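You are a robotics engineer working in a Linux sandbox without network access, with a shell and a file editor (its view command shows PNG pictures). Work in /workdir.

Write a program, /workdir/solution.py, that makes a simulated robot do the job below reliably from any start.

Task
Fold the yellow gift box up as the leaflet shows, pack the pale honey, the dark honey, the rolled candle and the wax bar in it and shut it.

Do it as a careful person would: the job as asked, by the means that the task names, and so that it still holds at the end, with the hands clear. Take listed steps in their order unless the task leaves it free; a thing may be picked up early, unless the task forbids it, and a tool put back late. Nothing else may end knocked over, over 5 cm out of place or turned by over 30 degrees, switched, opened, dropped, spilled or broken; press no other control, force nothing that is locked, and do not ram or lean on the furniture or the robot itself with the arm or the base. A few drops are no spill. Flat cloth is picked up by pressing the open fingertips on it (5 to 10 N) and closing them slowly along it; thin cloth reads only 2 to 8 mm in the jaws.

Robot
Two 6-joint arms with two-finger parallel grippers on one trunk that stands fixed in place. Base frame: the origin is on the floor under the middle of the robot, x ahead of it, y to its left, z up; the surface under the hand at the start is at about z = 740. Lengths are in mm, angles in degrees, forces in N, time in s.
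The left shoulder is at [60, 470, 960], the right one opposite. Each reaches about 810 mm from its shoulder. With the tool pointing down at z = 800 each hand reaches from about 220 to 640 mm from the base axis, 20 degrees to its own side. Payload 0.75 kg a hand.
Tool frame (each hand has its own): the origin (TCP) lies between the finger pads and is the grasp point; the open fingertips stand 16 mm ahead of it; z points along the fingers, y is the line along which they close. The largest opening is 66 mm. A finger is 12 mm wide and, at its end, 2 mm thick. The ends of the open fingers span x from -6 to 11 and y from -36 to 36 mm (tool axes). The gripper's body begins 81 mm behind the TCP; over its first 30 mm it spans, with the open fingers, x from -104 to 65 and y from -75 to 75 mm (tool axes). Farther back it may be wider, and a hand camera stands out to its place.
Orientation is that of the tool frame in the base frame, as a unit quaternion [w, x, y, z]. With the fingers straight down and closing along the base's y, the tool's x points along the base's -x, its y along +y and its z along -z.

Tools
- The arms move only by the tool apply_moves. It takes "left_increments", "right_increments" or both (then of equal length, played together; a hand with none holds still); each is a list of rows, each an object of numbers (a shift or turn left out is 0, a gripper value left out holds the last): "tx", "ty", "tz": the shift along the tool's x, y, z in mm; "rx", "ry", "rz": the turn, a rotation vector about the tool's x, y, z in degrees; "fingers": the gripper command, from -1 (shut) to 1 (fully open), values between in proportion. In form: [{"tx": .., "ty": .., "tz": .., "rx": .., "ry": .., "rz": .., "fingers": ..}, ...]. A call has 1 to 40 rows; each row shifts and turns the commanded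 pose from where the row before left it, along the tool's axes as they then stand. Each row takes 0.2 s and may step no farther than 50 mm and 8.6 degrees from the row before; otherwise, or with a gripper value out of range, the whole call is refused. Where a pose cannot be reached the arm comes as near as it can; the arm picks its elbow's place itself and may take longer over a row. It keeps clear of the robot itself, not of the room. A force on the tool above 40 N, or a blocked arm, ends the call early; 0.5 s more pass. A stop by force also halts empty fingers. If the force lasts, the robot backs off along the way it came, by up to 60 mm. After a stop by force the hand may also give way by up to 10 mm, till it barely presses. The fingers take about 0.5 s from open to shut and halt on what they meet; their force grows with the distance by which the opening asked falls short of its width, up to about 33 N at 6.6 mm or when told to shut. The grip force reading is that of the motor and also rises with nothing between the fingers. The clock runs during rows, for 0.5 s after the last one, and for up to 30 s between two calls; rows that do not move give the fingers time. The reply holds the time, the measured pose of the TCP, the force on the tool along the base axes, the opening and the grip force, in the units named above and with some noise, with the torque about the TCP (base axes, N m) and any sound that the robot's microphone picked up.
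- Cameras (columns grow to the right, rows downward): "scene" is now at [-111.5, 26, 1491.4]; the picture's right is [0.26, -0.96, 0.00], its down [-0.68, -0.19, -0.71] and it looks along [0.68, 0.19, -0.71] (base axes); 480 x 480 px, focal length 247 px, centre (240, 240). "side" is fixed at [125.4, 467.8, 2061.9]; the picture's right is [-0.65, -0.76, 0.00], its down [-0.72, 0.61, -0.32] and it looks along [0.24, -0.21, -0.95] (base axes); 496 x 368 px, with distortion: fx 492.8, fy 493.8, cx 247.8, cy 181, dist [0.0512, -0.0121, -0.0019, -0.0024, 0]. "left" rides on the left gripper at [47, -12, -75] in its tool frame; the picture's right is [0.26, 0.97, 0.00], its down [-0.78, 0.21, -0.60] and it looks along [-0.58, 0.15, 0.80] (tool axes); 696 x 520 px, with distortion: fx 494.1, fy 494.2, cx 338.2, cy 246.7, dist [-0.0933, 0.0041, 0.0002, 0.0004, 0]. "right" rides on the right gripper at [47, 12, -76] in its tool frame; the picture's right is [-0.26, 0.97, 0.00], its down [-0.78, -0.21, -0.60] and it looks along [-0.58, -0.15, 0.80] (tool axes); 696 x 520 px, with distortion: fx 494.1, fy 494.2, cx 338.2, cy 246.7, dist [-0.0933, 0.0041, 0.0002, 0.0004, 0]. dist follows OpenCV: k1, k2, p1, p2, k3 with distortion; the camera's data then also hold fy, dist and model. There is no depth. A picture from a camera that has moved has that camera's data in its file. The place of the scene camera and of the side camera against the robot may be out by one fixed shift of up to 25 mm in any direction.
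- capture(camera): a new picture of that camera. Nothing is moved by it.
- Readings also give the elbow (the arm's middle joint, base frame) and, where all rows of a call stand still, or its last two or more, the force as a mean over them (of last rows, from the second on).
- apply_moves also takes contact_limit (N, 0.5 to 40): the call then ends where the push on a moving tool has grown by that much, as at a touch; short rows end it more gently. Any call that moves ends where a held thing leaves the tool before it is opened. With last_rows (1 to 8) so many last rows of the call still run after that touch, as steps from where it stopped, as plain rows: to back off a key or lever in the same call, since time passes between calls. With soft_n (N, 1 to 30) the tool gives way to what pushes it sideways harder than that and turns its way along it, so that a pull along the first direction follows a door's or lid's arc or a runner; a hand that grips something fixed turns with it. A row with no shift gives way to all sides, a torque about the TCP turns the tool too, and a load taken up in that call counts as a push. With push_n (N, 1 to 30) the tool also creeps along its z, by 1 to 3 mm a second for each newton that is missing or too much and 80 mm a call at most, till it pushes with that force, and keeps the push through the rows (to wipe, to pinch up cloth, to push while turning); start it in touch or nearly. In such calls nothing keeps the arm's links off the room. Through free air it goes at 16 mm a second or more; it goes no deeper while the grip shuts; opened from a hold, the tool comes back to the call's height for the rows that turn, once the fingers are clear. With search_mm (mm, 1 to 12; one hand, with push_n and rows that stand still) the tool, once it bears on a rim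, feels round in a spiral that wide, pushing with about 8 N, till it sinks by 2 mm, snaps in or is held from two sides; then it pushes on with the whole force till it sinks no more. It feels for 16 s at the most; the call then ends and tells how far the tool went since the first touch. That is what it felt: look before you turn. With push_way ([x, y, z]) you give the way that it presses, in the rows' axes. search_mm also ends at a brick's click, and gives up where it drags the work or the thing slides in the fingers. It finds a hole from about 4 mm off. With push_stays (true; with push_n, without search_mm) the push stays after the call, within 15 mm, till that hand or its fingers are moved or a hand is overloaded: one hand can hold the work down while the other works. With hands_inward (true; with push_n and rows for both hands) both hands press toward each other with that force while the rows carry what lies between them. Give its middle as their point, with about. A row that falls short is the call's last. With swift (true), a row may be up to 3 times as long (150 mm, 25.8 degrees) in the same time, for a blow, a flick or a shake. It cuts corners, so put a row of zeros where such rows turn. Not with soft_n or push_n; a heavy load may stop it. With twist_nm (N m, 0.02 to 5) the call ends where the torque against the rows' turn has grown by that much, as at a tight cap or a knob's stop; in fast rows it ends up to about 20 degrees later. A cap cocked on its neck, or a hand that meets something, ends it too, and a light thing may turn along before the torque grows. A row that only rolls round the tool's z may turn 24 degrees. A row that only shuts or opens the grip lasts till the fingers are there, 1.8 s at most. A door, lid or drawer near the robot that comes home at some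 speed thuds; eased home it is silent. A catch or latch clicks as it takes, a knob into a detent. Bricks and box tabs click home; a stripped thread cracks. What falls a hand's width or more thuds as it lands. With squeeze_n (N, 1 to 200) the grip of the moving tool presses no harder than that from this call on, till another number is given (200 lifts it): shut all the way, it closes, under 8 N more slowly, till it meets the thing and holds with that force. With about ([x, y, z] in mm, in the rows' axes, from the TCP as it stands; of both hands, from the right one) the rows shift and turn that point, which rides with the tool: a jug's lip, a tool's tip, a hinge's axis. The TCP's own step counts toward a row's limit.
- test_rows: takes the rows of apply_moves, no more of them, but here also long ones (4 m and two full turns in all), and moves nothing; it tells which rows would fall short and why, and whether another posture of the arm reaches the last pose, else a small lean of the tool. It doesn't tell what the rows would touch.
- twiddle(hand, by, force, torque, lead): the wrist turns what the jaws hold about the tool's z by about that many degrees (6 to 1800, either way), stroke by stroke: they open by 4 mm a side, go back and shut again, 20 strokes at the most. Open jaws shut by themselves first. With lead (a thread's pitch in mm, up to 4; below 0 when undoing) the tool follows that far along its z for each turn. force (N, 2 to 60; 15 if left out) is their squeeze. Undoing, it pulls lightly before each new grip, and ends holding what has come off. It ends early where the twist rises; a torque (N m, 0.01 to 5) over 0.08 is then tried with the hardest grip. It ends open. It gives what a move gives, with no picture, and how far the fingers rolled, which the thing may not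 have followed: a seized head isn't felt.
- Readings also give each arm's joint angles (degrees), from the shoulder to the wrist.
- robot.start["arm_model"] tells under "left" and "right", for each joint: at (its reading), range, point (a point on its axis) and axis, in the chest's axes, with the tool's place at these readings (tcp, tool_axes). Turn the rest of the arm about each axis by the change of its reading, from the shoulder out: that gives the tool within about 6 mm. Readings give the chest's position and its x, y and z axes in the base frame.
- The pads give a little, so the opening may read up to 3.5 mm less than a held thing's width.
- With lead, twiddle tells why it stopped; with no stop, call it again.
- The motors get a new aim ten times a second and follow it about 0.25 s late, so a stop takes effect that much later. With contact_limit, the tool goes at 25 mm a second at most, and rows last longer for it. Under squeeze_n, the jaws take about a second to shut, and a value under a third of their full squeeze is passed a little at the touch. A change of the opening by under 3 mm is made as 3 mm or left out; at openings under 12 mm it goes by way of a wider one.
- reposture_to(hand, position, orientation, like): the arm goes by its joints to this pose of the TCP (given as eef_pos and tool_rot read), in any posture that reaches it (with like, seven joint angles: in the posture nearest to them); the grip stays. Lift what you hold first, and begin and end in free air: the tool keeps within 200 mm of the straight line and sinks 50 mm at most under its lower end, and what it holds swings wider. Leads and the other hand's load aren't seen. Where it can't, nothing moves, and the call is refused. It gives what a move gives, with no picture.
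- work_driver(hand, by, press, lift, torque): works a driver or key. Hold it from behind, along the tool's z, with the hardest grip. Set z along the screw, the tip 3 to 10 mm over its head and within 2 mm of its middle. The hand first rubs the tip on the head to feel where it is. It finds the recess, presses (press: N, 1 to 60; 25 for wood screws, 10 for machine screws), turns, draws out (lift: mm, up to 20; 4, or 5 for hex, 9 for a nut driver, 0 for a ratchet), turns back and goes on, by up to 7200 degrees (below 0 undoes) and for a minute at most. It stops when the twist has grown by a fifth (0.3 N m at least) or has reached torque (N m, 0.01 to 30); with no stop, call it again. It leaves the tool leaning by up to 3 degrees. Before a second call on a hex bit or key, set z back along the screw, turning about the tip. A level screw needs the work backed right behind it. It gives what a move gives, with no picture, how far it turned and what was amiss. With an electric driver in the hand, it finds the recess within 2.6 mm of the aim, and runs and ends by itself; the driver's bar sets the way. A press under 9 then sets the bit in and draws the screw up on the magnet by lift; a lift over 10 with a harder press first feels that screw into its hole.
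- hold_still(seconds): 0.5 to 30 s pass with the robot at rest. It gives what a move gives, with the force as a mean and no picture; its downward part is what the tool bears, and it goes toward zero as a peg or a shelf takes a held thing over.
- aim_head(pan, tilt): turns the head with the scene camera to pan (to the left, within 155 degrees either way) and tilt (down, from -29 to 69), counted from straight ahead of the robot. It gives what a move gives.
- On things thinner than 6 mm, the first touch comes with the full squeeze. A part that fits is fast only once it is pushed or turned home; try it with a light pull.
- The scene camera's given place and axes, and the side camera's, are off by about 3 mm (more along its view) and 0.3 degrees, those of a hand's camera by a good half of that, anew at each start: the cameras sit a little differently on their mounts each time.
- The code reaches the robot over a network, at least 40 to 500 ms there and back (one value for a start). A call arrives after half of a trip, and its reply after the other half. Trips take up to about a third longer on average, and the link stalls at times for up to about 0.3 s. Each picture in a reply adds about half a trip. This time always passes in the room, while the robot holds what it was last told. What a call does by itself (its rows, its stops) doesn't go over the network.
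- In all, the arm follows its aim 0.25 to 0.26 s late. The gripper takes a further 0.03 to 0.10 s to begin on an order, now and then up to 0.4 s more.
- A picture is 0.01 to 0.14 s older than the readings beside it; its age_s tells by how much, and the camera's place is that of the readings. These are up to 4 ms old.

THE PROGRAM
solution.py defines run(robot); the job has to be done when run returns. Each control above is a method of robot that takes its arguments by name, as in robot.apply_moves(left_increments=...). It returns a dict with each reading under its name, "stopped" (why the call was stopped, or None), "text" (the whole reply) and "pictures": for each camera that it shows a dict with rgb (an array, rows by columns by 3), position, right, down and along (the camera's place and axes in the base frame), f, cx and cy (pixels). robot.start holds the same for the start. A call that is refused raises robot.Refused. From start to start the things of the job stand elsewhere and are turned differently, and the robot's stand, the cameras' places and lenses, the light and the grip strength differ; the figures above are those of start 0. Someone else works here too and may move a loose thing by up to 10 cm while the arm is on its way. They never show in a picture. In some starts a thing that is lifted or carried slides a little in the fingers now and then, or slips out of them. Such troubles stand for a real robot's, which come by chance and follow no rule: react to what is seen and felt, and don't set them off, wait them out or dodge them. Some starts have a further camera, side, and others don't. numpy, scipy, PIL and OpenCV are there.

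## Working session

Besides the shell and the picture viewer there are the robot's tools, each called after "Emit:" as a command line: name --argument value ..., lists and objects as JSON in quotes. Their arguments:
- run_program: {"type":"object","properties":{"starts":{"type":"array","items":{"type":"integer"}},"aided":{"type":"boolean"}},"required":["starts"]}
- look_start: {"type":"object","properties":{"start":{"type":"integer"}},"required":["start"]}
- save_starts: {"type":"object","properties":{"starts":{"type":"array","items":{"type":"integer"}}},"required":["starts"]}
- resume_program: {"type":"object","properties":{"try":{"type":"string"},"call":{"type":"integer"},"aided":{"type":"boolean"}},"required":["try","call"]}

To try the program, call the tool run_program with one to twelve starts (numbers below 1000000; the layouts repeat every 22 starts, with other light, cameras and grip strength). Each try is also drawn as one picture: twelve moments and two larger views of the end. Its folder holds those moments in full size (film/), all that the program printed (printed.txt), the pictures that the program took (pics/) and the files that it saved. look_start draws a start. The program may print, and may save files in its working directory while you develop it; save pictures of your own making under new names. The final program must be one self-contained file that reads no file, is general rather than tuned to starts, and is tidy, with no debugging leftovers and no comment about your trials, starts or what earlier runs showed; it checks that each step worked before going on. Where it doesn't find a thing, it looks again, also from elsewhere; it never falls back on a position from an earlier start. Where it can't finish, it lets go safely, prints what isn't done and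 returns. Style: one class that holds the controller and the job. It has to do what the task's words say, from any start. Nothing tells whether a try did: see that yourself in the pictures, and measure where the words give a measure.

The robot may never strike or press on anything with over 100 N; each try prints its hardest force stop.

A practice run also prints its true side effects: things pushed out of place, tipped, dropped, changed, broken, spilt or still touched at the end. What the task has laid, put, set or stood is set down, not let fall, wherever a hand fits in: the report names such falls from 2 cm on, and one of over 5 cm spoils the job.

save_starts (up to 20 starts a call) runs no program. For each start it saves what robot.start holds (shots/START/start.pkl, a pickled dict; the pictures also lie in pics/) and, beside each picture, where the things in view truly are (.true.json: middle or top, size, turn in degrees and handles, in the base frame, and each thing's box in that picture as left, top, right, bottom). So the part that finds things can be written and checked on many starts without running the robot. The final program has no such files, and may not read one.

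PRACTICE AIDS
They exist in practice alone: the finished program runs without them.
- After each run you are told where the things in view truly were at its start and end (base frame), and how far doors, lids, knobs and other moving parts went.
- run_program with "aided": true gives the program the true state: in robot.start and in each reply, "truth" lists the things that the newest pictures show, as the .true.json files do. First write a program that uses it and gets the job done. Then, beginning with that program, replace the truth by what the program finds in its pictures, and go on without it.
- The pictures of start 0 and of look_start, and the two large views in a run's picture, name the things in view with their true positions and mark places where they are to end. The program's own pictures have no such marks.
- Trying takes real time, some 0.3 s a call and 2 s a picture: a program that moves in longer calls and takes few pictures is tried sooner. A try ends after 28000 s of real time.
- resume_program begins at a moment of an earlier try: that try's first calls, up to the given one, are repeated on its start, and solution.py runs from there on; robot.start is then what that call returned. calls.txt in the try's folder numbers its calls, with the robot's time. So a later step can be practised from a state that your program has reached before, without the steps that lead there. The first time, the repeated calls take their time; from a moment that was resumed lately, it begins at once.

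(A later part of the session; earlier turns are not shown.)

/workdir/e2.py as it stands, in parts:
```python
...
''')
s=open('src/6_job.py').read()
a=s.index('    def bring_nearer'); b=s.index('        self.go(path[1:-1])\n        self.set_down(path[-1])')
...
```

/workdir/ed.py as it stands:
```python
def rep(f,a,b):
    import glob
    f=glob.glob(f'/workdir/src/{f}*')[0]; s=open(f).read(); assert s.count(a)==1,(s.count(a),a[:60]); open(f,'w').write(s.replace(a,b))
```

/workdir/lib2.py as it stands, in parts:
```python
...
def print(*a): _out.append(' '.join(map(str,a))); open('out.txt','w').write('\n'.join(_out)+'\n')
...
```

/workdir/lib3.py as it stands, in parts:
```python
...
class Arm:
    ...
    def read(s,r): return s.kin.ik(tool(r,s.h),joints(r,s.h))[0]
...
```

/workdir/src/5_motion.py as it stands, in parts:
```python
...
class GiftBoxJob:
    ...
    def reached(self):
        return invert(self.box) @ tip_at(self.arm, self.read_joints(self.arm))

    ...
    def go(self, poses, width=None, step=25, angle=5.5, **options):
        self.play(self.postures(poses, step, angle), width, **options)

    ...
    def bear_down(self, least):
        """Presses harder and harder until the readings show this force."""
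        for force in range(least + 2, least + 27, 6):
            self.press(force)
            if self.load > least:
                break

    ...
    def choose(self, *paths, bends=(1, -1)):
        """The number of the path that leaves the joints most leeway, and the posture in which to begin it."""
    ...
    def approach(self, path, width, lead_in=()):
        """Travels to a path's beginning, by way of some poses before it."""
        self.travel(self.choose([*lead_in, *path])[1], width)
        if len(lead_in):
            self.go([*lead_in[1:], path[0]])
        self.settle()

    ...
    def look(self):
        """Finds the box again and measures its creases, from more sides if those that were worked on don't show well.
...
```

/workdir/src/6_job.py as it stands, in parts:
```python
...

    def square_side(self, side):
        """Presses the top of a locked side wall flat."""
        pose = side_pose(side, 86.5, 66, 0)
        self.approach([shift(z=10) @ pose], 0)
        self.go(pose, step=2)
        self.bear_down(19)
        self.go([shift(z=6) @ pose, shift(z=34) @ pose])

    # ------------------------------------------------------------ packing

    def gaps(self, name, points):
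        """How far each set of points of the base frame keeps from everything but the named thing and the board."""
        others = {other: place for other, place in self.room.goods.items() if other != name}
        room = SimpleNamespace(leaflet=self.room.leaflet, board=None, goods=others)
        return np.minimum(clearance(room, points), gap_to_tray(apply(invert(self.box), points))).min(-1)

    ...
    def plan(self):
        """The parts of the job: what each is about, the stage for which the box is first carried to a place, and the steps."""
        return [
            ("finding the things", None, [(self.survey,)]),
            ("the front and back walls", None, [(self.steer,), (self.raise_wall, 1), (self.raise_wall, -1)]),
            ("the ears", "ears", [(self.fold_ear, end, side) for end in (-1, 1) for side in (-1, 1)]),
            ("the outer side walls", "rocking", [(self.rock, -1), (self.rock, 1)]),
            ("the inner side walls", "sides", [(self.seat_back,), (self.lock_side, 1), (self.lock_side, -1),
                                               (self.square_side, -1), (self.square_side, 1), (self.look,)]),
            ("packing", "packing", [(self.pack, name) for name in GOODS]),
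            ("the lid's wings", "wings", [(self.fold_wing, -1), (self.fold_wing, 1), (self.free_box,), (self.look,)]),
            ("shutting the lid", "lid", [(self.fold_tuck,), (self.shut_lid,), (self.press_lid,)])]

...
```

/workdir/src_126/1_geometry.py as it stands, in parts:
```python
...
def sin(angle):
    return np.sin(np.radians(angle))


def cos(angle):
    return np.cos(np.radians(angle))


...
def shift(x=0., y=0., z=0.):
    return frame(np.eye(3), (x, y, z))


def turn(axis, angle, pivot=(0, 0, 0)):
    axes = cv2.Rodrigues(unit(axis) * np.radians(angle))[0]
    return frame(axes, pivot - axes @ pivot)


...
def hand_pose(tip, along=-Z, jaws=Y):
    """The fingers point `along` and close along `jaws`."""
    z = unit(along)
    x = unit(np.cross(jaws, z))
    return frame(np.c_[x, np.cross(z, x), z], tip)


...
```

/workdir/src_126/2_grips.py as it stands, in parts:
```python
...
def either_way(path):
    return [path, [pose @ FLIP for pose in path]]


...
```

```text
truly, parts that move: yellow gift box right outer wall turns from 90 (shut) to 0 (open) degrees: -0 at the start, -0 to 90.4 on the way, 89.6 at the end; yellow gift box right front ear turns from 90 (shut) to 0 (open) degrees: -0 at the start, -12.7 to 149.6 on the way, 89.5 at the end; yellow gift box right wall top turns from 90 (shut) to 0 (open) degrees: 0 at the start, -0.2 to 99.8 on the way, 93.4 at the end; yellow gift box front wall turns from 90 (shut) to 0 (open) degrees: 0 at the start, -0.4 to 148.2 on the way, 89.2 at the end; yellow gift box right inner wall turns from 90 (shut) to 0 (open) degrees: 0 at the start, -0.3 to 106.1 on the way, 86 at the end; yellow gift box right back ear turns from 90 (shut) to 0 (open) degrees: 0 at the start, -13.1 to 141.9 on the way, 89.5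 at the end; yellow gift box back wall turns from 90 (shut) to 0 (open) degrees: -0 at the start, -0 to 148.2 on the way, 91.2 at the end; yellow gift box left front ear turns from 90 (shut) to 0 (open) degrees: -0 at the start, -25.8 to 151.7 on the way, 89.5 at the end

start 140: the program ran to its end; ended at 1480 s after 607 calls; force stops 0; side effects: none; picture: runs/126_start140/film.png
truly, at the start (base frame, mm): yellow gift box middle [294.0, 208.0, 741.0], turned -104.0 degrees; pale honey middle [323.0, -226.0, 767.0], turned 141.0 degrees; yellow gift box inside top [298.0, 207.0, 743.0], turned -104.0 degrees; dark honey middle [261.0, -176.0, 767.0], turned 141.0 degrees; rolled candle middle [386.0, -149.0, 765.0], turned 141.0 degrees; wax bar middle [324.0, -98.0, 758.0], turned -129.0 degrees; honey gift fittings board middle [324.0, -162.0, 744.0], turned 141.0 degrees; yellow gift box right back ear middle [351.0, 76.0, 741.0], turned to 0.0 degrees (shut 90.0, open 0.0); yellow gift box right outer wall middle [264.0, 87.0, 741.0], turned to -0.0 degrees (shut 90.0, open 0.0); yellow gift box back wall middle [379.0, 187.0, 741.0], turned to -0.0 degrees (shut 90.0, open 0.0); yellow gift box right wall top middle [256.0, 53.0, 741.0], turned to 0.0 degrees (shut 90.0, open 0.0); yellow gift box right lid wing middle [439.0, 65.0, 741.0], turned to 0.0 degrees (shut 90.0, open 0.0); yellow gift box right inner wall middle [248.0, 20.0, 741.0], turned to 0.0 degrees (shut 90.0, open 0.0); yellow gift box lid middle [463.0, 167.0, 741.0], turned to -0.0 degrees (shut 90.0, open 0.0); yellow gift box right front ear middle [182.0, 117.0, 741.0], turned to -0.0 degrees (shut 90.0, open 0.0); yellow gift box front wall middle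 [208.0, 229.0, 741.0], turned to 0.0 degrees (shut 90.0, open 0.0)
truly, at the end (base frame, mm): yellow gift box middle [433.0, 166.0, 741.0], turned -54.0 degrees; pale honey middle [480.0, 140.0, 762.0], turned 44.0 degrees; yellow gift box inside top [436.0, 168.0, 743.0], turned -54.0 degrees; dark honey middle [449.0, 191.0, 762.0], turned -82.0 degrees; rolled candle middle [438.0, 150.0, 760.0], turned 47.0 degrees; wax bar middle [406.0, 201.0, 753.0], turned -143.0 degrees; yellow gift box left wall top middle [380.0, 239.0, 805.0], turned to 82.1 degrees (shut 90.0, open 0.0); yellow gift box left lid wing middle [386.0, 232.0, 780.0], turned to 91.7 degrees (shut 90.0, open 0.0); yellow gift box lid middle [433.0, 166.0, 803.0], turned to 90.6 degrees (shut 90.0, open 0.0); yellow gift box left front ear middle [355.0, 220.0, 772.0], turned to 89.5 degrees (shut 90.0, open 0.0); yellow gift box left inner wall middle [383.0, 236.0, 774.0], turned to 97.2 degrees (shut 90.0, open 0.0); yellow gift box left outer wall middle [378.0, 242.0, 773.0], turned to 89.6 degrees (shut 90.0, open 0.0); yellow gift box left back ear middle [406.0, 257.0, 771.0], turned to 89.5 degrees (shut 90.0, open 0.0); yellow gift box tuck flap middle [389.0, 134.0, 773.0], turned to 89.1 degrees (shut 90.0, open 0.0); yellow gift box front wall middle [387.0, 133.0, 773.0], turned to 89.2 degrees (shut 90.0, open 0.0); yellow gift box back wall middle [478.0, 198.0, 773.0], turned to 91.2 degrees (shut 90.0, open 0.0)
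truly, parts that move: yellow gift box right back ear turns from 90 (shut) to 0 (open) degrees: 0 at the start, -13.2 to 137.4 on the way, 89.5 at the end; yellow gift box right outer wall turns from 90 (shut) to 0 (open) degrees: -0 at the start, -0 to 90.4 on the way, 89.7 at the end; yellow gift box back wall turns from 90 (shut) to 0 (open) degrees: -0 at the start, -0 to 147.9 on the way, 91.2 at the end; yellow gift box right wall top turns from 90 (shut) to 0 (open) degrees: 0 at the start, -0.2 to 99.7 on the way, 75.5 at the end; yellow gift box right lid wing turns from 90 (shut) to 0 (open) degrees: 0 at the start, 0 to 157 on the way, 90 at the end; yellow gift box right inner wall turns from 90 (shut) to 0 (open) degrees: 0 at the start, 0 to 103.7 on the way, 103.7 at the end; yellow gift box lid turns from 90 (shut) to 0 (open) degrees: -0 at the start, -10.6 to 90.6 on the way, 90.6 at the end; yellow gift box right front ear turns from 90 (shut) to 0 (open) degrees: -0 at the start, -10.9 to 153.6 on the way, 89.5 at the end

start 141: the program ran to its end; ended at 1323 s after 601 calls; force stops 0; side effects: none; picture: runs/126_start141/film.png
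truly, at the start (base frame, mm): yellow gift box middle [430.0, 183.0, 741.0], turned -51.0 degrees; pale honey middle [467.0, -192.0, 767.0], turned 167.0 degrees; yellow gift box inside top [433.0, 186.0, 743.0], turned -51.0 degrees; dark honey middle [389.0, -175.0, 767.0], turned 167.0 degrees; rolled candle middle [489.0, -95.0, 765.0], turned 167.0 degrees; wax bar middle [411.0, -77.0, 758.0], turned -103.0 degrees; yellow gift box front wall middle [361.0, 129.0, 741.0], turned to 0.0 degrees (shut 90.0, open 0.0); yellow gift box left front ear middle [290.0, 219.0, 741.0], turned to -0.0 degrees (shut 90.0, open 0.0); yellow gift box left outer wall middle [352.0, 281.0, 741.0], turned to -0.0 degrees (shut 90.0, open 0.0); yellow gift box right front ear middle [434.0, 39.0, 741.0], turned to -0.0 degrees (shut 90.0, open 0.0); yellow gift box left wall top middle [330.0, 308.0, 741.0], turned to 0.0 degrees (shut 90.0, open 0.0); honey gift fittings board middle [439.0, -135.0, 744.0], turned 167.0 degrees; yellow gift box right outer wall middle [508.0, 86.0, 741.0], turned to -0.0 degrees (shut 90.0, open 0.0); yellow gift box left inner wall middle [309.0, 335.0, 741.0], turned to 0.0 degrees (shut 90.0, open 0.0); yellow gift box back wall middle [499.0, 238.0, 741.0], turned to -0.0 degrees (shut 90.0, open 0.0); yellow gift box left back ear middle [426.0, 327.0, 741.0], turned to 0.0 degrees (shut 90.0, open 0.0)
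truly, at the end (base frame, mm): yellow gift box middle [461.0, 260.0, 741.0], turned -63.0 degrees; pale honey middle [502.0, 234.0, 762.0], turned 178.0 degrees; yellow gift box inside top [465.0, 262.0, 743.0], turned -63.0 degrees; dark honey middle [476.0, 279.0, 762.0], turned -71.0 degrees; rolled candle middle [454.0, 238.0, 760.0], turned 160.0 degrees; wax bar middle [436.0, 299.0, 753.0], turned 28.0 degrees; yellow gift box left wall top middle [420.0, 340.0, 804.0], turned to 93.0 degrees (shut 90.0, open 0.0); yellow gift box lid middle [462.0, 260.0, 803.0], turned to 90.5 degrees (shut 90.0, open 0.0); yellow gift box left lid wing middle [424.0, 332.0, 780.0], turned to 91.2 degrees (shut 90.0, open 0.0); yellow gift box left front ear middle [392.0, 325.0, 772.0], turned to 89.5 degrees (shut 90.0, open 0.0); yellow gift box left outer wall middle [418.0, 343.0, 773.0], turned to 89.6 degrees (shut 90.0, open 0.0); yellow gift box left inner wall middle [422.0, 337.0, 773.0], turned to 86.4 degrees (shut 90.0, open 0.0); yellow gift box tuck flap middle [413.0, 235.0, 773.0], turned to 89.1 degrees (shut 90.0, open 0.0); yellow gift box front wall middle [411.0, 234.0, 773.0], turned to 89.2 degrees (shut 90.0, open 0.0); yellow gift box left back ear middle [447.0, 354.0, 771.0], turned to 89.5 degrees (shut 90.0, open 0.0); yellow gift box right wall top middle [503.0, 180.0, 804.0], turned to 93.7 degrees (shut 90.0, open 0.0)
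truly, parts that move: yellow gift box front wall turns from 90 (shut) to 0 (open) degrees: 0 at the start, -0.2 to 148.2 on the way, 89.2 at the end; yellow gift box left front ear turns from 90 (shut) to 0 (open) degrees: -0 at the start, -26.5 to 155 on the way, 89.5 at the end; yellow gift box left outer wall turns from 90 (shut) to 0 (open) degrees: -0 at the start, -0 to 90.4 on the way, 89.6 at the end; yellow gift box right front ear turns from 90 (shut) to 0 (open) degrees: -0 at the start, -12.7 to 161.5 on the way, 89.5 at the end; yellow gift box left wall top turns from 90 (shut) to 0 (open) degrees: 0 at the start, 0 to 98 on the way, 93 at the end; yellow gift box right outer wall turns from 90 (shut) to 0 (open) degrees: -0 at the start, -0 to 90.4 on the way, 89.6 at the end; yellow gift box left inner wall turns from 90 (shut) to 0 (open) degrees: 0 at the start, 0 to 99.5 on the way, 86.4 at the end; yellow gift box back wall turns from 90 (shut) to 0 (open) degrees: -0 at the start, -0 to 148.3 on the way, 91.2 at the end

start 142: the program ran to its end; ended at 1324 s after 597 calls; force stops 0; side effects: none; picture: runs/126_start142/film.png
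truly, at the start (base frame, mm): yellow gift box middle [414.0, 263.0, 741.0], turned -83.0 degrees; pale honey middle [378.0, -225.0, 767.0], turned 167.0 degrees; yellow gift box inside top [418.0, 264.0, 743.0], turned -83.0 degrees; dark honey middle [300.0, -207.0, 767.0], turned 167.0 degrees; rolled candle middle [401.0, -128.0, 765.0], turned 167.0 degrees; wax bar middle [323.0, -110.0, 758.0], turned -103.0 degrees; honey gift fittings board middle [350.0, -168.0, 744.0], turned 167.0 degrees; yellow gift box front wall middle [327.0, 252.0, 741.0], turned to 0.0 degrees (shut 90.0, open 0.0); yellow gift box right front ear middle [342.0, 138.0, 741.0], turned to -0.0 degrees (shut 90.0, open 0.0); yellow gift box right outer wall middle [429.0, 139.0, 741.0], turned to -0.0 degrees (shut 90.0, open 0.0); yellow gift box right wall top middle [434.0, 105.0, 741.0], turned to 0.0 degrees (shut 90.0, open 0.0); yellow gift box back wall middle [501.0, 274.0, 741.0], turned to -0.0 degrees (shut 90.0, open 0.0); yellow gift box right inner wall middle [438.0, 71.0, 741.0], turned to 0.0 degrees (shut 90.0, open 0.0); yellow gift box right back ear middle [514.0, 160.0, 741.0], turned to 0.0 degrees (shut 90.0, open 0.0); yellow gift box left front ear middle [313.0, 366.0, 741.0], turned to -0.0 degrees (shut 90.0, open 0.0); yellow gift box left outer wall middle [398.0, 387.0, 741.0], turned to -0.0 degrees (shut 90.0, open 0.0)
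truly, at the end (base frame, mm): yellow gift box middle [460.0, 255.0, 741.0], turned -63.0 degrees; pale honey middle [501.0, 223.0, 762.0], turned -103.0 degrees; yellow gift box inside top [464.0, 256.0, 743.0], turned -63.0 degrees; dark honey middle [476.0, 273.0, 762.0], turned 124.0 degrees; rolled candle middle [455.0, 233.0, 760.0], turned -80.0 degrees; wax bar middle [435.0, 293.0, 753.0], turned 29.0 degrees; yellow gift box left wall top middle [419.0, 335.0, 805.0], turned to 83.4 degrees (shut 90.0, open 0.0); yellow gift box lid middle [461.0, 255.0, 803.0], turned to 90.4 degrees (shut 90.0, open 0.0); yellow gift box left lid wing middle [424.0, 328.0, 780.0], turned to 91.1 degrees (shut 90.0, open 0.0); yellow gift box left front ear middle [391.0, 320.0, 772.0], turned to 89.5 degrees (shut 90.0, open 0.0); yellow gift box left inner wall middle [421.0, 332.0, 774.0], turned to 95.9 degrees (shut 90.0, open 0.0); yellow gift box left outer wall middle [418.0, 338.0, 773.0], turned to 89.6 degrees (shut 90.0, open 0.0); yellow gift box tuck flap middle [412.0, 230.0, 773.0], turned to 89.2 degrees (shut 90.0, open 0.0); yellow gift box front wall middle [410.0, 229.0, 773.0], turned to 89.2 degrees (shut 90.0, open 0.0); yellow gift box left back ear middle [447.0, 349.0, 771.0], turned to 89.5 degrees (shut 90.0, open 0.0); yellow gift box right wall top middle [501.0, 174.0, 805.0], turned to 83.9 degrees (shut 90.0, open 0.0)
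truly, parts that move: yellow gift box front wall turns from 90 (shut) to 0 (open) degrees: 0 at the start, 0 to 147.5 on the way, 89.2 at the end; yellow gift box right front ear turns from 90 (shut) to 0 (open) degrees: -0 at the start, -11.7 to 158.4 on the way, 89.5 at the end; yellow gift box right outer wall turns from 90 (shut) to 0 (open) degrees: -0 at the start, -0 to 90.4 on the way, 89.6 at the end; yellow gift box right wall top turns from 90 (shut) to 0 (open) degrees: 0 at the start, -0.5 to 99.7 on the way, 83.9 at the end; yellow gift box back wall turns from 90 (shut) to 0 (open) degrees: -0 at the start, -0 to 148.1 on the way, 91.2 at the end; yellow gift box right inner wall turns from 90 (shut) to 0 (open) degrees: 0 at the start, -0.4 to 104.1 on the way, 95.4 at the end; yellow gift box right back ear turns from 90 (shut) to 0 (open) degrees: 0 at the start, -13.1 to 141.5 on the way, 89.5 at the end; yellow gift box left front ear turns from 90 (shut) to 0 (open) degrees: -0 at the start, -24.8 to 153.9 on the way, 89.5 at the end

start 143: the program ran to its end; ended at 1479 s after 586 calls; force stops 0; side effects: none; picture: runs/126_start143/film.png
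truly, at the start (base frame, mm): yellow gift box middle [353.0, 105.0, 741.0], turned -113.0 degrees; pale honey middle [261.0, -206.0, 767.0], turned 21.0 degrees; yellow gift box inside top [357.0, 103.0, 743.0], turned -113.0 degrees; dark honey middle [335.0, -177.0, 767.0], turned 21.0 degrees; rolled candle middle [297.0, -299.0, 765.0], turned 21.0 degrees; wax bar middle [372.0, -270.0, 758.0], turned 111.0 degrees; honey gift fittings board middle [316.0, -238.0, 744.0], turned 21.0 degrees; yellow gift box right outer wall middle [305.0, -10.0, 741.0], turned to -0.0 degrees (shut 90.0, open 0.0); yellow gift box back wall middle [434.0, 71.0, 741.0], turned to -0.0 degrees (shut 90.0, open 0.0); yellow gift box right back ear middle [389.0, -34.0, 741.0], turned to 0.0 degrees (shut 90.0, open 0.0); yellow gift box right wall top middle [292.0, -43.0, 741.0], turned to 0.0 degrees (shut 90.0, open 0.0); yellow gift box front wall middle [272.0, 139.0, 741.0], turned to 0.0 degrees (shut 90.0, open 0.0); yellow gift box right front ear middle [229.0, 32.0, 741.0], turned to -0.0 degrees (shut 90.0, open 0.0); yellow gift box right inner wall middle [278.0, -74.0, 741.0], turned to 0.0 degrees (shut 90.0, open 0.0); yellow gift box right lid wing middle [474.0, -59.0, 741.0], turned to 0.0 degrees (shut 90.0, open 0.0); yellow gift box lid middle [514.0, 38.0, 741.0], turned to -0.0 degrees (shut 90.0, open 0.0)
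truly, at the end (base frame, mm): yellow gift box middle [436.0, 267.0, 741.0], turned -59.0 degrees; pale honey middle [477.0, 239.0, 762.0], turned -26.0 degrees; yellow gift box inside top [440.0, 269.0, 743.0], turned -59.0 degrees; dark honey middle [451.0, 287.0, 762.0], turned -9.0 degrees; rolled candle middle [432.0, 247.0, 760.0], turned 44.0 degrees; wax bar middle [408.0, 303.0, 753.0], turned -148.0 degrees; yellow gift box left wall top middle [390.0, 344.0, 804.0], turned to 92.9 degrees (shut 90.0, open 0.0); yellow gift box lid middle [437.0, 267.0, 804.0], turned to 89.7 degrees (shut 90.0, open 0.0); yellow gift box left lid wing middle [395.0, 337.0, 781.0], turned to 91.9 degrees (shut 90.0, open 0.0); yellow gift box left front ear middle [363.0, 328.0, 772.0], turned to 89.5 degrees (shut 90.0, open 0.0); yellow gift box left outer wall middle [388.0, 347.0, 773.0], turned to 89.6 degrees (shut 90.0, open 0.0); yellow gift box left inner wall middle [392.0, 341.0, 773.0], turned to 86.4 degrees (shut 90.0, open 0.0); yellow gift box tuck flap middle [390.0, 239.0, 775.0], turned to 90.0 degrees (shut 90.0, open 0.0); yellow gift box left back ear middle [417.0, 360.0, 771.0], turned to 89.5 degrees (shut 90.0, open 0.0); yellow gift box front wall middle [387.0, 238.0, 773.0], turned to 89.3 degrees (shut 90.0, open 0.0); yellow gift box right wall top middle [482.0, 189.0, 804.0], turned to 93.7 degrees (shut 90.0, open 0.0)
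truly, parts that move: yellow gift box right outer wall turns from 90 (shut) to 0 (open) degrees: -0 at the start, -0 to 90.4 on the way, 89.6 at the end; yellow gift box back wall turns from 90 (shut) to 0 (open) degrees: -0 at the start, -0 to 148.5 on the way, 91.2 at the end; yellow gift box right back ear turns from 90 (shut) to 0 (open) degrees: 0 at the start, -13.7 to 135.4 on the way, 89.5 at the end; yellow gift box right wall top turns from 90 (shut) to 0 (open) degrees: 0 at the start, -0.1 to 99.7 on the way, 93.7 at the end; yellow gift box front wall turns from 90 (shut) to 0 (open) degrees: 0 at the start, -0.3 to 148.3 on the way, 89.3 at the end; yellow gift box right front ear turns from 90 (shut) to 0 (open) degrees: -0 at the start, -12.9 to 157.6 on the way, 89.5 at the end; yellow gift box right inner wall turns from 90 (shut) to 0 (open) degrees: 0 at the start, -0.3 to 103.1 on the way, 85.6 at the end; yellow gift box right lid wing turns from 90 (shut) to 0 (open) degrees: 0 at the start, 0 to 156.5 on the way, 90.3 at the end

start 144: the program ran to its end; ended at 1205 s after 565 calls; force stops 0; side effects: none; picture: runs/126_start144/film.png
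truly, at the start (base frame, mm): yellow gift box middle [378.0, 288.0, 741.0], turned -119.0 degrees; pale honey middle [481.0, -50.0, 767.0], turned -45.0 degrees; yellow gift box inside top [381.0, 286.0, 743.0], turned -119.0 degrees; dark honey middle [538.0, -107.0, 767.0], turned -45.0 degrees; rolled candle middle [410.0, -120.0, 765.0], turned -45.0 degrees; wax bar middle [466.0, -177.0, 758.0], turned 45.0 degrees; yellow gift box back wall middle [455.0, 246.0, 741.0], turned to -0.0 degrees (shut 90.0, open 0.0); yellow gift box right outer wall middle [317.0, 179.0, 741.0], turned to -0.0 degrees (shut 90.0, open 0.0); yellow gift box right back ear middle [398.0, 146.0, 741.0], turned to 0.0 degrees (shut 90.0, open 0.0); yellow gift box front wall middle [301.0, 331.0, 741.0], turned to 0.0 degrees (shut 90.0, open 0.0); yellow gift box right wall top middle [300.0, 149.0, 741.0], turned to 0.0 degrees (shut 90.0, open 0.0); yellow gift box right front ear middle [246.0, 230.0, 741.0], turned to -0.0 degrees (shut 90.0, open 0.0); yellow gift box left outer wall middle [438.0, 398.0, 741.0], turned to -0.0 degrees (shut 90.0, open 0.0); yellow gift box left back ear middle [509.0, 347.0, 741.0], turned to 0.0 degrees (shut 90.0, open 0.0); yellow gift box lid middle [530.0, 204.0, 741.0], turned to -0.0 degrees (shut 90.0, open 0.0); yellow gift box right inner wall middle [284.0, 119.0, 741.0], turned to 0.0 degrees (shut 90.0, open 0.0)
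truly, at the end (base frame, mm): yellow gift box middle [452.0, 262.0, 741.0], turned -63.0 degrees; pale honey middle [495.0, 236.0, 762.0], turned 30.0 degrees; yellow gift box inside top [455.0, 264.0, 743.0], turned -63.0 degrees; dark honey middle [468.0, 279.0, 762.0], turned 160.0 degrees; rolled candle middle [445.0, 240.0, 760.0], turned 107.0 degrees; wax bar middle [432.0, 303.0, 753.0], turned -151.0 degrees; yellow gift box left wall top middle [411.0, 342.0, 804.0], turned to 93.1 degrees (shut 90.0, open 0.0); yellow gift box lid middle [452.0, 262.0, 804.0], turned to 89.8 degrees (shut 90.0, open 0.0); yellow gift box left lid wing middle [415.0, 335.0, 780.0], turned to 91.0 degrees (shut 90.0, open 0.0); yellow gift box left front ear middle [382.0, 328.0, 772.0], turned to 89.5 degrees (shut 90.0, open 0.0); yellow gift box left outer wall middle [409.0, 345.0, 773.0], turned to 89.6 degrees (shut 90.0, open 0.0); yellow gift box left inner wall middle [412.0, 339.0, 773.0], turned to 86.3 degrees (shut 90.0, open 0.0); yellow gift box tuck flap middle [404.0, 237.0, 775.0], turned to 89.8 degrees (shut 90.0, open 0.0); yellow gift box front wall middle [401.0, 236.0, 773.0], turned to 89.2 degrees (shut 90.0, open 0.0); yellow gift box left back ear middle [438.0, 356.0, 771.0], turned to 89.5 degrees (shut 90.0, open 0.0); yellow gift box right wall top middle [493.0, 182.0, 804.0], turned to 93.1 degrees (shut 90.0, open 0.0)
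truly, parts that move: yellow gift box back wall turns from 90 (shut) to 0 (open) degrees: -0 at the start, -0 to 148.5 on the way, 91.2 at the end; yellow gift box right outer wall turns from 90 (shut) to 0 (open) degrees: -0 at the start, -0 to 90.4 on the way, 89.6 at the end; yellow gift box right back ear turns from 90 (shut) to 0 (open) degrees: 0 at the start, -13.2 to 142.6 on the way, 89.5 at the end; yellow gift box front wall turns from 90 (shut) to 0 (open) degrees: 0 at the start, -0.4 to 147.8 on the way, 89.2 at the end; yellow gift box right wall top turns from 90 (shut) to 0 (open) degrees: 0 at the start, 0 to 99.6 on the way, 93.1 at the end; yellow gift box right front ear turns from 90 (shut) to 0 (open) degrees: -0 at the start, -12.2 to 155.4 on the way, 89.5 at the end; yellow gift box left outer wall turns from 90 (shut) to 0 (open) degrees: -0 at the start, -0 to 90.4 on the way, 89.6 at the end; yellow gift box left back ear turns from 90 (shut) to 0 (open) degrees: 0 at the start, -27.8 to 141 on the way, 89.5 at the end

start 145: the program ran to its end; ended at 1067 s after 503 calls; force stops 0; side effects: none; picture: runs/126_start145/film.png
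truly, at the start (base frame, mm): yellow gift box middle [350.0, 410.0, 741.0], turned -90.0 degrees; pale honey middle [466.0, -78.0, 767.0], turned 154.0 degrees; yellow gift box inside top [354.0, 410.0, 743.0], turned -90.0 degrees; dark honey middle [395.0, -43.0, 767.0], turned 154.0 degrees; rolled candle middle [511.0, 12.0, 765.0], turned 154.0 degrees; wax bar middle [439.0, 47.0, 758.0], turned -116.0 degrees; yellow gift box right outer wall middle [350.0, 285.0, 741.0], turned to -0.0 degrees (shut 90.0, open 0.0); yellow gift box right front ear middle [263.0, 295.0, 741.0], turned to -0.0 degrees (shut 90.0, open 0.0); yellow gift box right wall top middle [350.0, 250.0, 741.0], turned to 0.0 degrees (shut 90.0, open 0.0); yellow gift box front wall middle [262.0, 410.0, 741.0], turned to 0.0 degrees (shut 90.0, open 0.0); yellow gift box right inner wall middle [350.0, 216.0, 741.0], turned to 0.0 degrees (shut 90.0, open 0.0); yellow gift box right back ear middle [436.0, 295.0, 741.0], turned to 0.0 degrees (shut 90.0, open 0.0); yellow gift box back wall middle [438.0, 410.0, 741.0], turned to -0.0 degrees (shut 90.0, open 0.0); honey gift fittings board middle [453.0, -16.0, 744.0], turned 154.0 degrees; yellow gift box left front ear middle [264.0, 525.0, 741.0], turned to -0.0 degrees (shut 90.0, open 0.0); yellow gift box right lid wing middle [525.0, 304.0, 741.0], turned to 0.0 degrees (shut 90.0, open 0.0)
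truly, at the end (base frame, mm): yellow gift box middle [450.0, 256.0, 741.0], turned -64.0 degrees; pale honey middle [488.0, 225.0, 762.0], turned -124.0 degrees; dark honey middle [469.0, 276.0, 762.0], turned -97.0 degrees; rolled candle middle [449.0, 236.0, 760.0], turned -134.0 degrees; wax bar middle [429.0, 299.0, 753.0], turned 27.0 degrees; yellow gift box left wall top middle [410.0, 338.0, 805.0], turned to 85.6 degrees (shut 90.0, open 0.0); yellow gift box lid middle [450.0, 257.0, 803.0], turned to 90.2 degrees (shut 90.0, open 0.0); yellow gift box left lid wing middle [415.0, 330.0, 780.0], turned to 90.6 degrees (shut 90.0, open 0.0); yellow gift box left front ear middle [382.0, 324.0, 772.0], turned to 89.5 degrees (shut 90.0, open 0.0); yellow gift box left inner wall middle [412.0, 334.0, 774.0], turned to 93.7 degrees (shut 90.0, open 0.0); yellow gift box left outer wall middle [409.0, 341.0, 773.0], turned to 89.6 degrees (shut 90.0, open 0.0); yellow gift box tuck flap middle [401.0, 233.0, 774.0], turned to 89.4 degrees (shut 90.0, open 0.0); yellow gift box front wall middle [399.0, 232.0, 773.0], turned to 89.2 degrees (shut 90.0, open 0.0); yellow gift box left back ear middle [438.0, 351.0, 771.0], turned to 89.5 degrees (shut 90.0, open 0.0); yellow gift box right wall top middle [489.0, 175.0, 804.0], turned to 92.9 degrees (shut 90.0, open 0.0); yellow gift box back wall middle [500.0, 281.0, 773.0], turned to 91.1 degrees (shut 90.0, open 0.0)
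truly, parts that move: yellow gift box right outer wall turns from 90 (shut) to 0 (open) degrees: -0 at the start, -0 to 90.4 on the way, 89.6 at the end; yellow gift box right front ear turns from 90 (shut) to 0 (open) degrees: -0 at the start, -9 to 150.9 on the way, 89.5 at the end; yellow gift box right wall top turns from 90 (shut) to 0 (open) degrees: 0 at the start, -0.1 to 99.7 on the way, 92.9 at the end; yellow gift box front wall turns from 90 (shut) to 0 (open) degrees: 0 at the start, -0.1 to 145.9 on the way, 89.2 at the end; yellow gift box right inner wall turns from 90 (shut) to 0 (open) degrees: 0 at the start, -0.3 to 108.8 on the way, 86.4 at the end; yellow gift box right back ear turns from 90 (shut) to 0 (open) degrees: 0 at the start, -9.2 to 144.1 on the way, 89.5 at the end; yellow gift box back wall turns from 90 (shut) to 0 (open) degrees: -0 at the start, -0 to 145.9 on the way, 91.1 at the end; yellow gift box left front ear turns from 90 (shut) to 0 (open) degrees: -0 at the start, -20.9 to 153.1 on the way, 89.5 at the end

start 146: the program ran to its end; ended at 1177 s after 506 calls; force stops 0; side effects: none; picture: runs/126_start146/film.png
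truly, at the start (base frame, mm): yellow gift box middle [303.0, 407.0, 741.0], turned -73.0 degrees; pale honey middle [386.0, -12.0, 767.0], turned 152.0 degrees; yellow gift box inside top [307.0, 408.0, 743.0], turned -73.0 degrees; dark honey middle [315.0, 25.0, 767.0], turned 152.0 degrees; rolled candle middle [433.0, 76.0, 765.0], turned 152.0 degrees; wax bar middle [362.0, 113.0, 758.0], turned -118.0 degrees; honey gift fittings board middle [374.0, 50.0, 744.0], turned 152.0 degrees; yellow gift box left back ear middle [352.0, 543.0, 741.0], turned to 0.0 degrees (shut 90.0, open 0.0); yellow gift box left outer wall middle [266.0, 527.0, 741.0], turned to -0.0 degrees (shut 90.0, open 0.0); yellow gift box back wall middle [387.0, 433.0, 741.0], turned to -0.0 degrees (shut 90.0, open 0.0); yellow gift box right inner wall middle [360.0, 222.0, 741.0], turned to 0.0 degrees (shut 90.0, open 0.0); yellow gift box left wall top middle [256.0, 560.0, 741.0], turned to 0.0 degrees (shut 90.0, open 0.0); yellow gift box left front ear middle [186.0, 492.0, 741.0], turned to -0.0 degrees (shut 90.0, open 0.0); yellow gift box left inner wall middle [246.0, 593.0, 741.0], turned to 0.0 degrees (shut 90.0, open 0.0); yellow gift box front wall middle [219.0, 382.0, 741.0], turned to 0.0 degrees (shut 90.0, open 0.0); yellow gift box left lid wing middle [439.0, 559.0, 741.0], turned to 0.0 degrees (shut 90.0, open 0.0)
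truly, at the end (base frame, mm): yellow gift box middle [450.0, 291.0, 741.0], turned -63.0 degrees; pale honey middle [494.0, 265.0, 762.0], turned -89.0 degrees; yellow gift box inside top [453.0, 293.0, 743.0], turned -63.0 degrees; dark honey middle [468.0, 310.0, 762.0], turned -72.0 degrees; rolled candle middle [448.0, 272.0, 760.0], turned -165.0 degrees; wax bar middle [431.0, 334.0, 753.0], turned 28.0 degrees; yellow gift box left wall top middle [409.0, 372.0, 804.0], turned to 90.7 degrees (shut 90.0, open 0.0); yellow gift box lid middle [450.0, 292.0, 802.0], turned to 91.4 degrees (shut 90.0, open 0.0); yellow gift box left front ear middle [381.0, 357.0, 772.0], turned to 89.5 degrees (shut 90.0, open 0.0); yellow gift box left lid wing middle [414.0, 364.0, 779.0], turned to 91.5 degrees (shut 90.0, open 0.0); yellow gift box left outer wall middle [407.0, 375.0, 773.0], turned to 89.6 degrees (shut 90.0, open 0.0); yellow gift box left inner wall middle [411.0, 368.0, 773.0], turned to 88.6 degrees (shut 90.0, open 0.0); yellow gift box front wall middle [399.0, 266.0, 773.0], turned to 89.3 degrees (shut 90.0, open 0.0); yellow gift box tuck flap middle [402.0, 267.0, 772.0], turned to 88.2 degrees (shut 90.0, open 0.0); yellow gift box left back ear middle [436.0, 386.0, 771.0], turned to 89.5 degrees (shut 90.0, open 0.0); yellow gift box right wall top middle [491.0, 211.0, 805.0], turned to 87.8 degrees (shut 90.0, open 0.0)
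truly, parts that move: yellow gift box left back ear turns from 90 (shut) to 0 (open) degrees: 0 at the start, -27.8 to 137.5 on the way, 89.5 at the end; yellow gift box left outer wall turns from 90 (shut) to 0 (open) degrees: -0 at the start, -0 to 90.4 on the way, 89.6 at the end; yellow gift box back wall turns from 90 (shut) to 0 (open) degrees: -0 at the start, -0 to 148.5 on the way, 91 at the end; yellow gift box right inner wall turns from 90 (shut) to 0 (open) degrees: 0 at the start, -0.1 to 104.2 on the way, 91.5 at the end; yellow gift box left wall top turns from 90 (shut) to 0 (open) degrees: 0 at the start, 0 to 98.6 on the way, 90.7 at the end; yellow gift box left front ear turns from 90 (shut) to 0 (open) degrees: -0 at the start, -24.7 to 157.8 on the way, 89.5 at the end; yellow gift box left inner wall turns from 90 (shut) to 0 (open) degrees: 0 at the start, 0 to 106.3 on the way, 88.6 at the end; yellow gift box front wall turns from 90 (shut) to 0 (open) degrees: 0 at the start, 0 to 147.7 on the way, 89.3 at the end
```

```bash
cd /workdir; cmp solution.py final_126.py && echo same; for d in runs/126_*; do echo "$d printed=$(wc -c < $d/printed.txt) notes=$(grep -ciE 'left the tool|thud|stopp|refus' $d/calls.txt)"; done; tail -3 runs/126_start138/calls.txt | cut -c1-160; ls runs/126_start138/pics/*left.png | tail -9 | xargs -n1 basename | tr '\n' ' '; python3 - <<'E'
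import cv2,glob,numpy as np
f=lambda s,i:cv2.resize(cv2.imread(sorted(glob.glob(f'/workdir/runs/126_start{s}/pics/*left.png'))[i]),None,fx=.8,fy=.8)[::-1,::-1]
cv2.imwrite('/workdir/v/a.png',np.vstack([np.hstack([f(s,-3),f(s,-1)]) for s in(138,140)]))
E
```

```text
same
runs/126_start137 printed=0 notes=0
runs/126_start138 printed=0 notes=0
runs/126_start139 printed=0 notes=0
runs/126_start140 printed=0 notes=0
runs/126_start141 printed=0 notes=0
runs/126_start142 printed=0 notes=0
runs/126_start143 printed=0 notes=0
runs/126_start144 printed=0 notes=0
runs/126_start145 printed=0 notes=0
runs/126_start146 printed=0 notes=0
511 1209.4 s apply_moves
512 1212.7 s apply_moves
513 1213.0 s capture
489_left.png 500_left.png 510_left.png 518_left.png 524_left.png 534_left.png 545_left.png 561_left.png 568_left.png 
```

View /workdir/v/a.png

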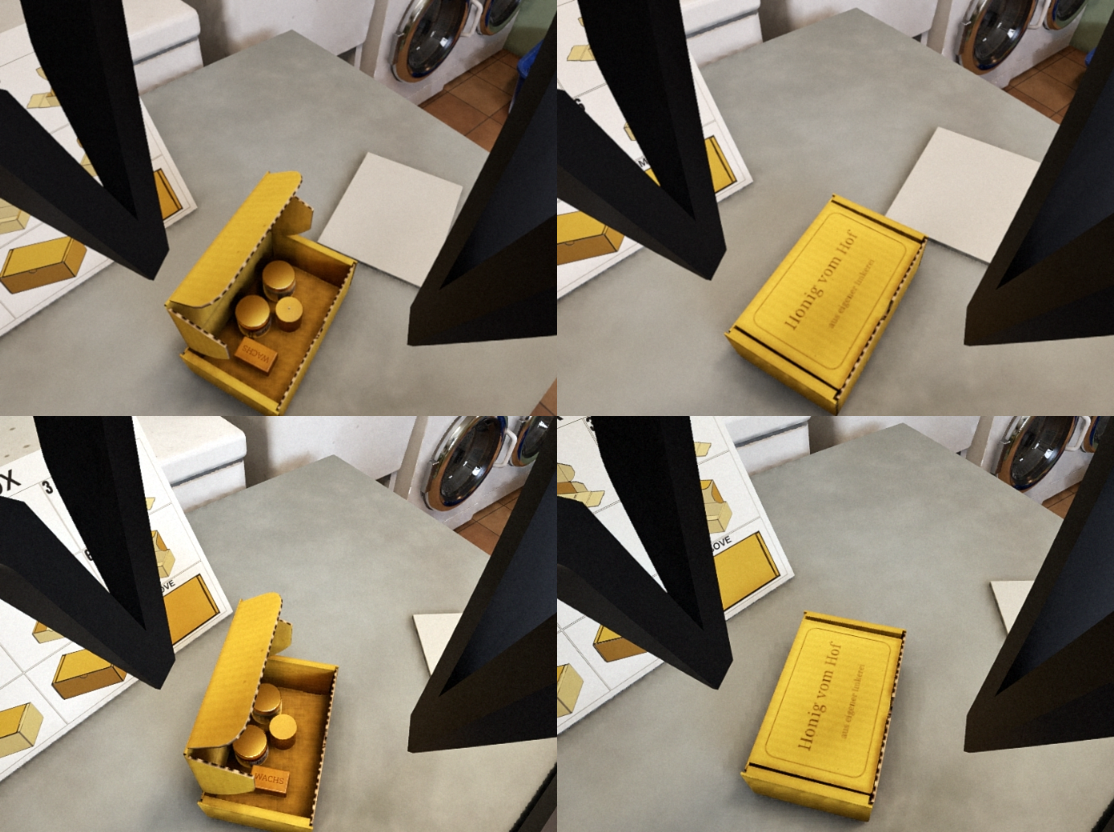

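```bash
cd /workdir && cat > x8.py <<'E'
import glob,re
for f in sorted(glob.glob('data/124_*/out.txt')+glob.glob('data/125_*/out.txt')):
    v={}; o=[]; last=None
    for l in open(f):
        v.update(re.findall(r' ([lr]wt)=(\d+)(?![\d/])',l))
        if ' press ' in l: a=re.findall(r'\[([^\]]*)\]',l); last=f"ez{a[1].split()[2]} F{a[2].split()[2]} dy{float(a[1].split()[1])-float(a[3].split()[1]):.0f}" if len(a)>3 else ''
        m=re.match(r'#\d+ (step16|step17|step18|END)',l)
        if m: o.append((f'({last}) ' if m[1] in('step17','step18') else '')+f"r{v.get('rwt')} l{v.get('lwt')}")
    print(f[14:17],' | '.join(o))
E
python3 x8.py; grep -n "^def side_pose" -A6 src/2_grips.py
```

```text
127 r82 l81 | (ez-2.7 F26 dy1) r93 l81 | (ez-2.7 F24 dy-2) r93 l95 | r93 l95
128 r80 l80 | (ez-2.6 F19 dy-9) r94 l80 | (ez-34.4 F2 dy-27) r94 l80 | r94 l80
129 
130 r86 l86 | (ez-20.8 F2 dy16) r86 l86 | (ez1.1 F19 dy8) r86 l86 | r86 l86
131 r81 l80 | (ez-0.5 F20 dy6) r94 l80 | (ez-1.1 F20 dy5) r94 l94 | r94 l94
132 r82 l78 | (ez-3.9 F23 dy1) r94 l78 | (ez-1. F22 dy-2) r94 l87 | r94 l87
133 r81 l80 | (ez-0.2 F20 dy-7) r94 l80 | (ez-35.5 F1 dy-23) r94 l80 | r94 l80
134 r88 l82 | (ez-1.2 F20 dy9) r93 l82 | (ez-2.3 F23 dy6) r93 l94 | r93 l94
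135 r82 l80 | (ez-1.7 F20 dy4) r93 l80 | (ez-32.1 F3 dy-11) r93 l88 | r93 l88
136 r89 l82 | (ez1.5 F23 dy-0) r95 l82 | (ez-29.6 F3 dy-16) r95 l82 | r95 l82
129 r87 l80 | (ez-3.5 F23 dy8) r95 l80 | (ez-4.1 F19 dy-164) r95 l80 | r95 l80
83:def side_pose(side, y, z, lean, width=0):
84-    """Puts the outer fingertip (the inner one if width is negative) at y and z, the hand leaning outward."""
85-    return (shift(-8, side * y, z) @ turn(X, -side * lean)
86-            @ hand_pose((0, -side * width / 2, 5.2 * sin(22)), (sin(22), 0, -cos(22))))
87-
88-
89-def side_path(side, outer, top, inner, length=45):
```

```bash
cd /workdir && grep -n "^def either_way" -A3 src/*.py; python3 - <<'E'
from ed import rep
s=open('src/6_job.py').read()
a=s.index('    def square_side(self, side):'); b=s.index('    # ------------------------------------------------------------ packing')
s=s[:a]+'''    def square_side(self, side):
        """Presses the top of a locked side wall flat with the shut fingertips across it, and again if they slide off."""
        paths = either_way([hand_pose((-8, 87 * side, 66), (sin(22), 0, -cos(22))) @ turn(Z, 90)])
        for _ in range(3):
            pose = paths[self.choose(*paths)[0]][0]
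            self.approach([shift(z=10) @ pose], 0)
            self.go(pose, step=2)
            self.bear_down(19)
            borne = self.reached()[2, 3] > pose[2, 3] - 8
            self.go([shift(z=6) @ pose, shift(z=34) @ pose])
            self.look()
            if borne:
                return

'''+s[b:]
open('src/6_job.py','w').write(s)
rep(6,'(self.square_side, 1), (self.look,)]),','(self.square_side, 1)]),')
E
printf 'ATTEMPTS=3\ndef job(robot): Dev(robot).work(0,17)\n' | ./mk; sed -i "s/(step16|step17|step18|END)/(step16|step17|END)/; s/in('step17','step18')/in('step17','END')/; s#glob.glob('data/124_\*/out.txt')+glob.glob('data/125_\*/out.txt')#glob.glob('data/127_*/out.txt')#" x8.py
```

```text
src/2_grips.py:192:def either_way(path):
src/2_grips.py-193-    return [path, [pose @ FLIP for pose in path]]
src/2_grips.py-194-
src/2_grips.py-195-
```

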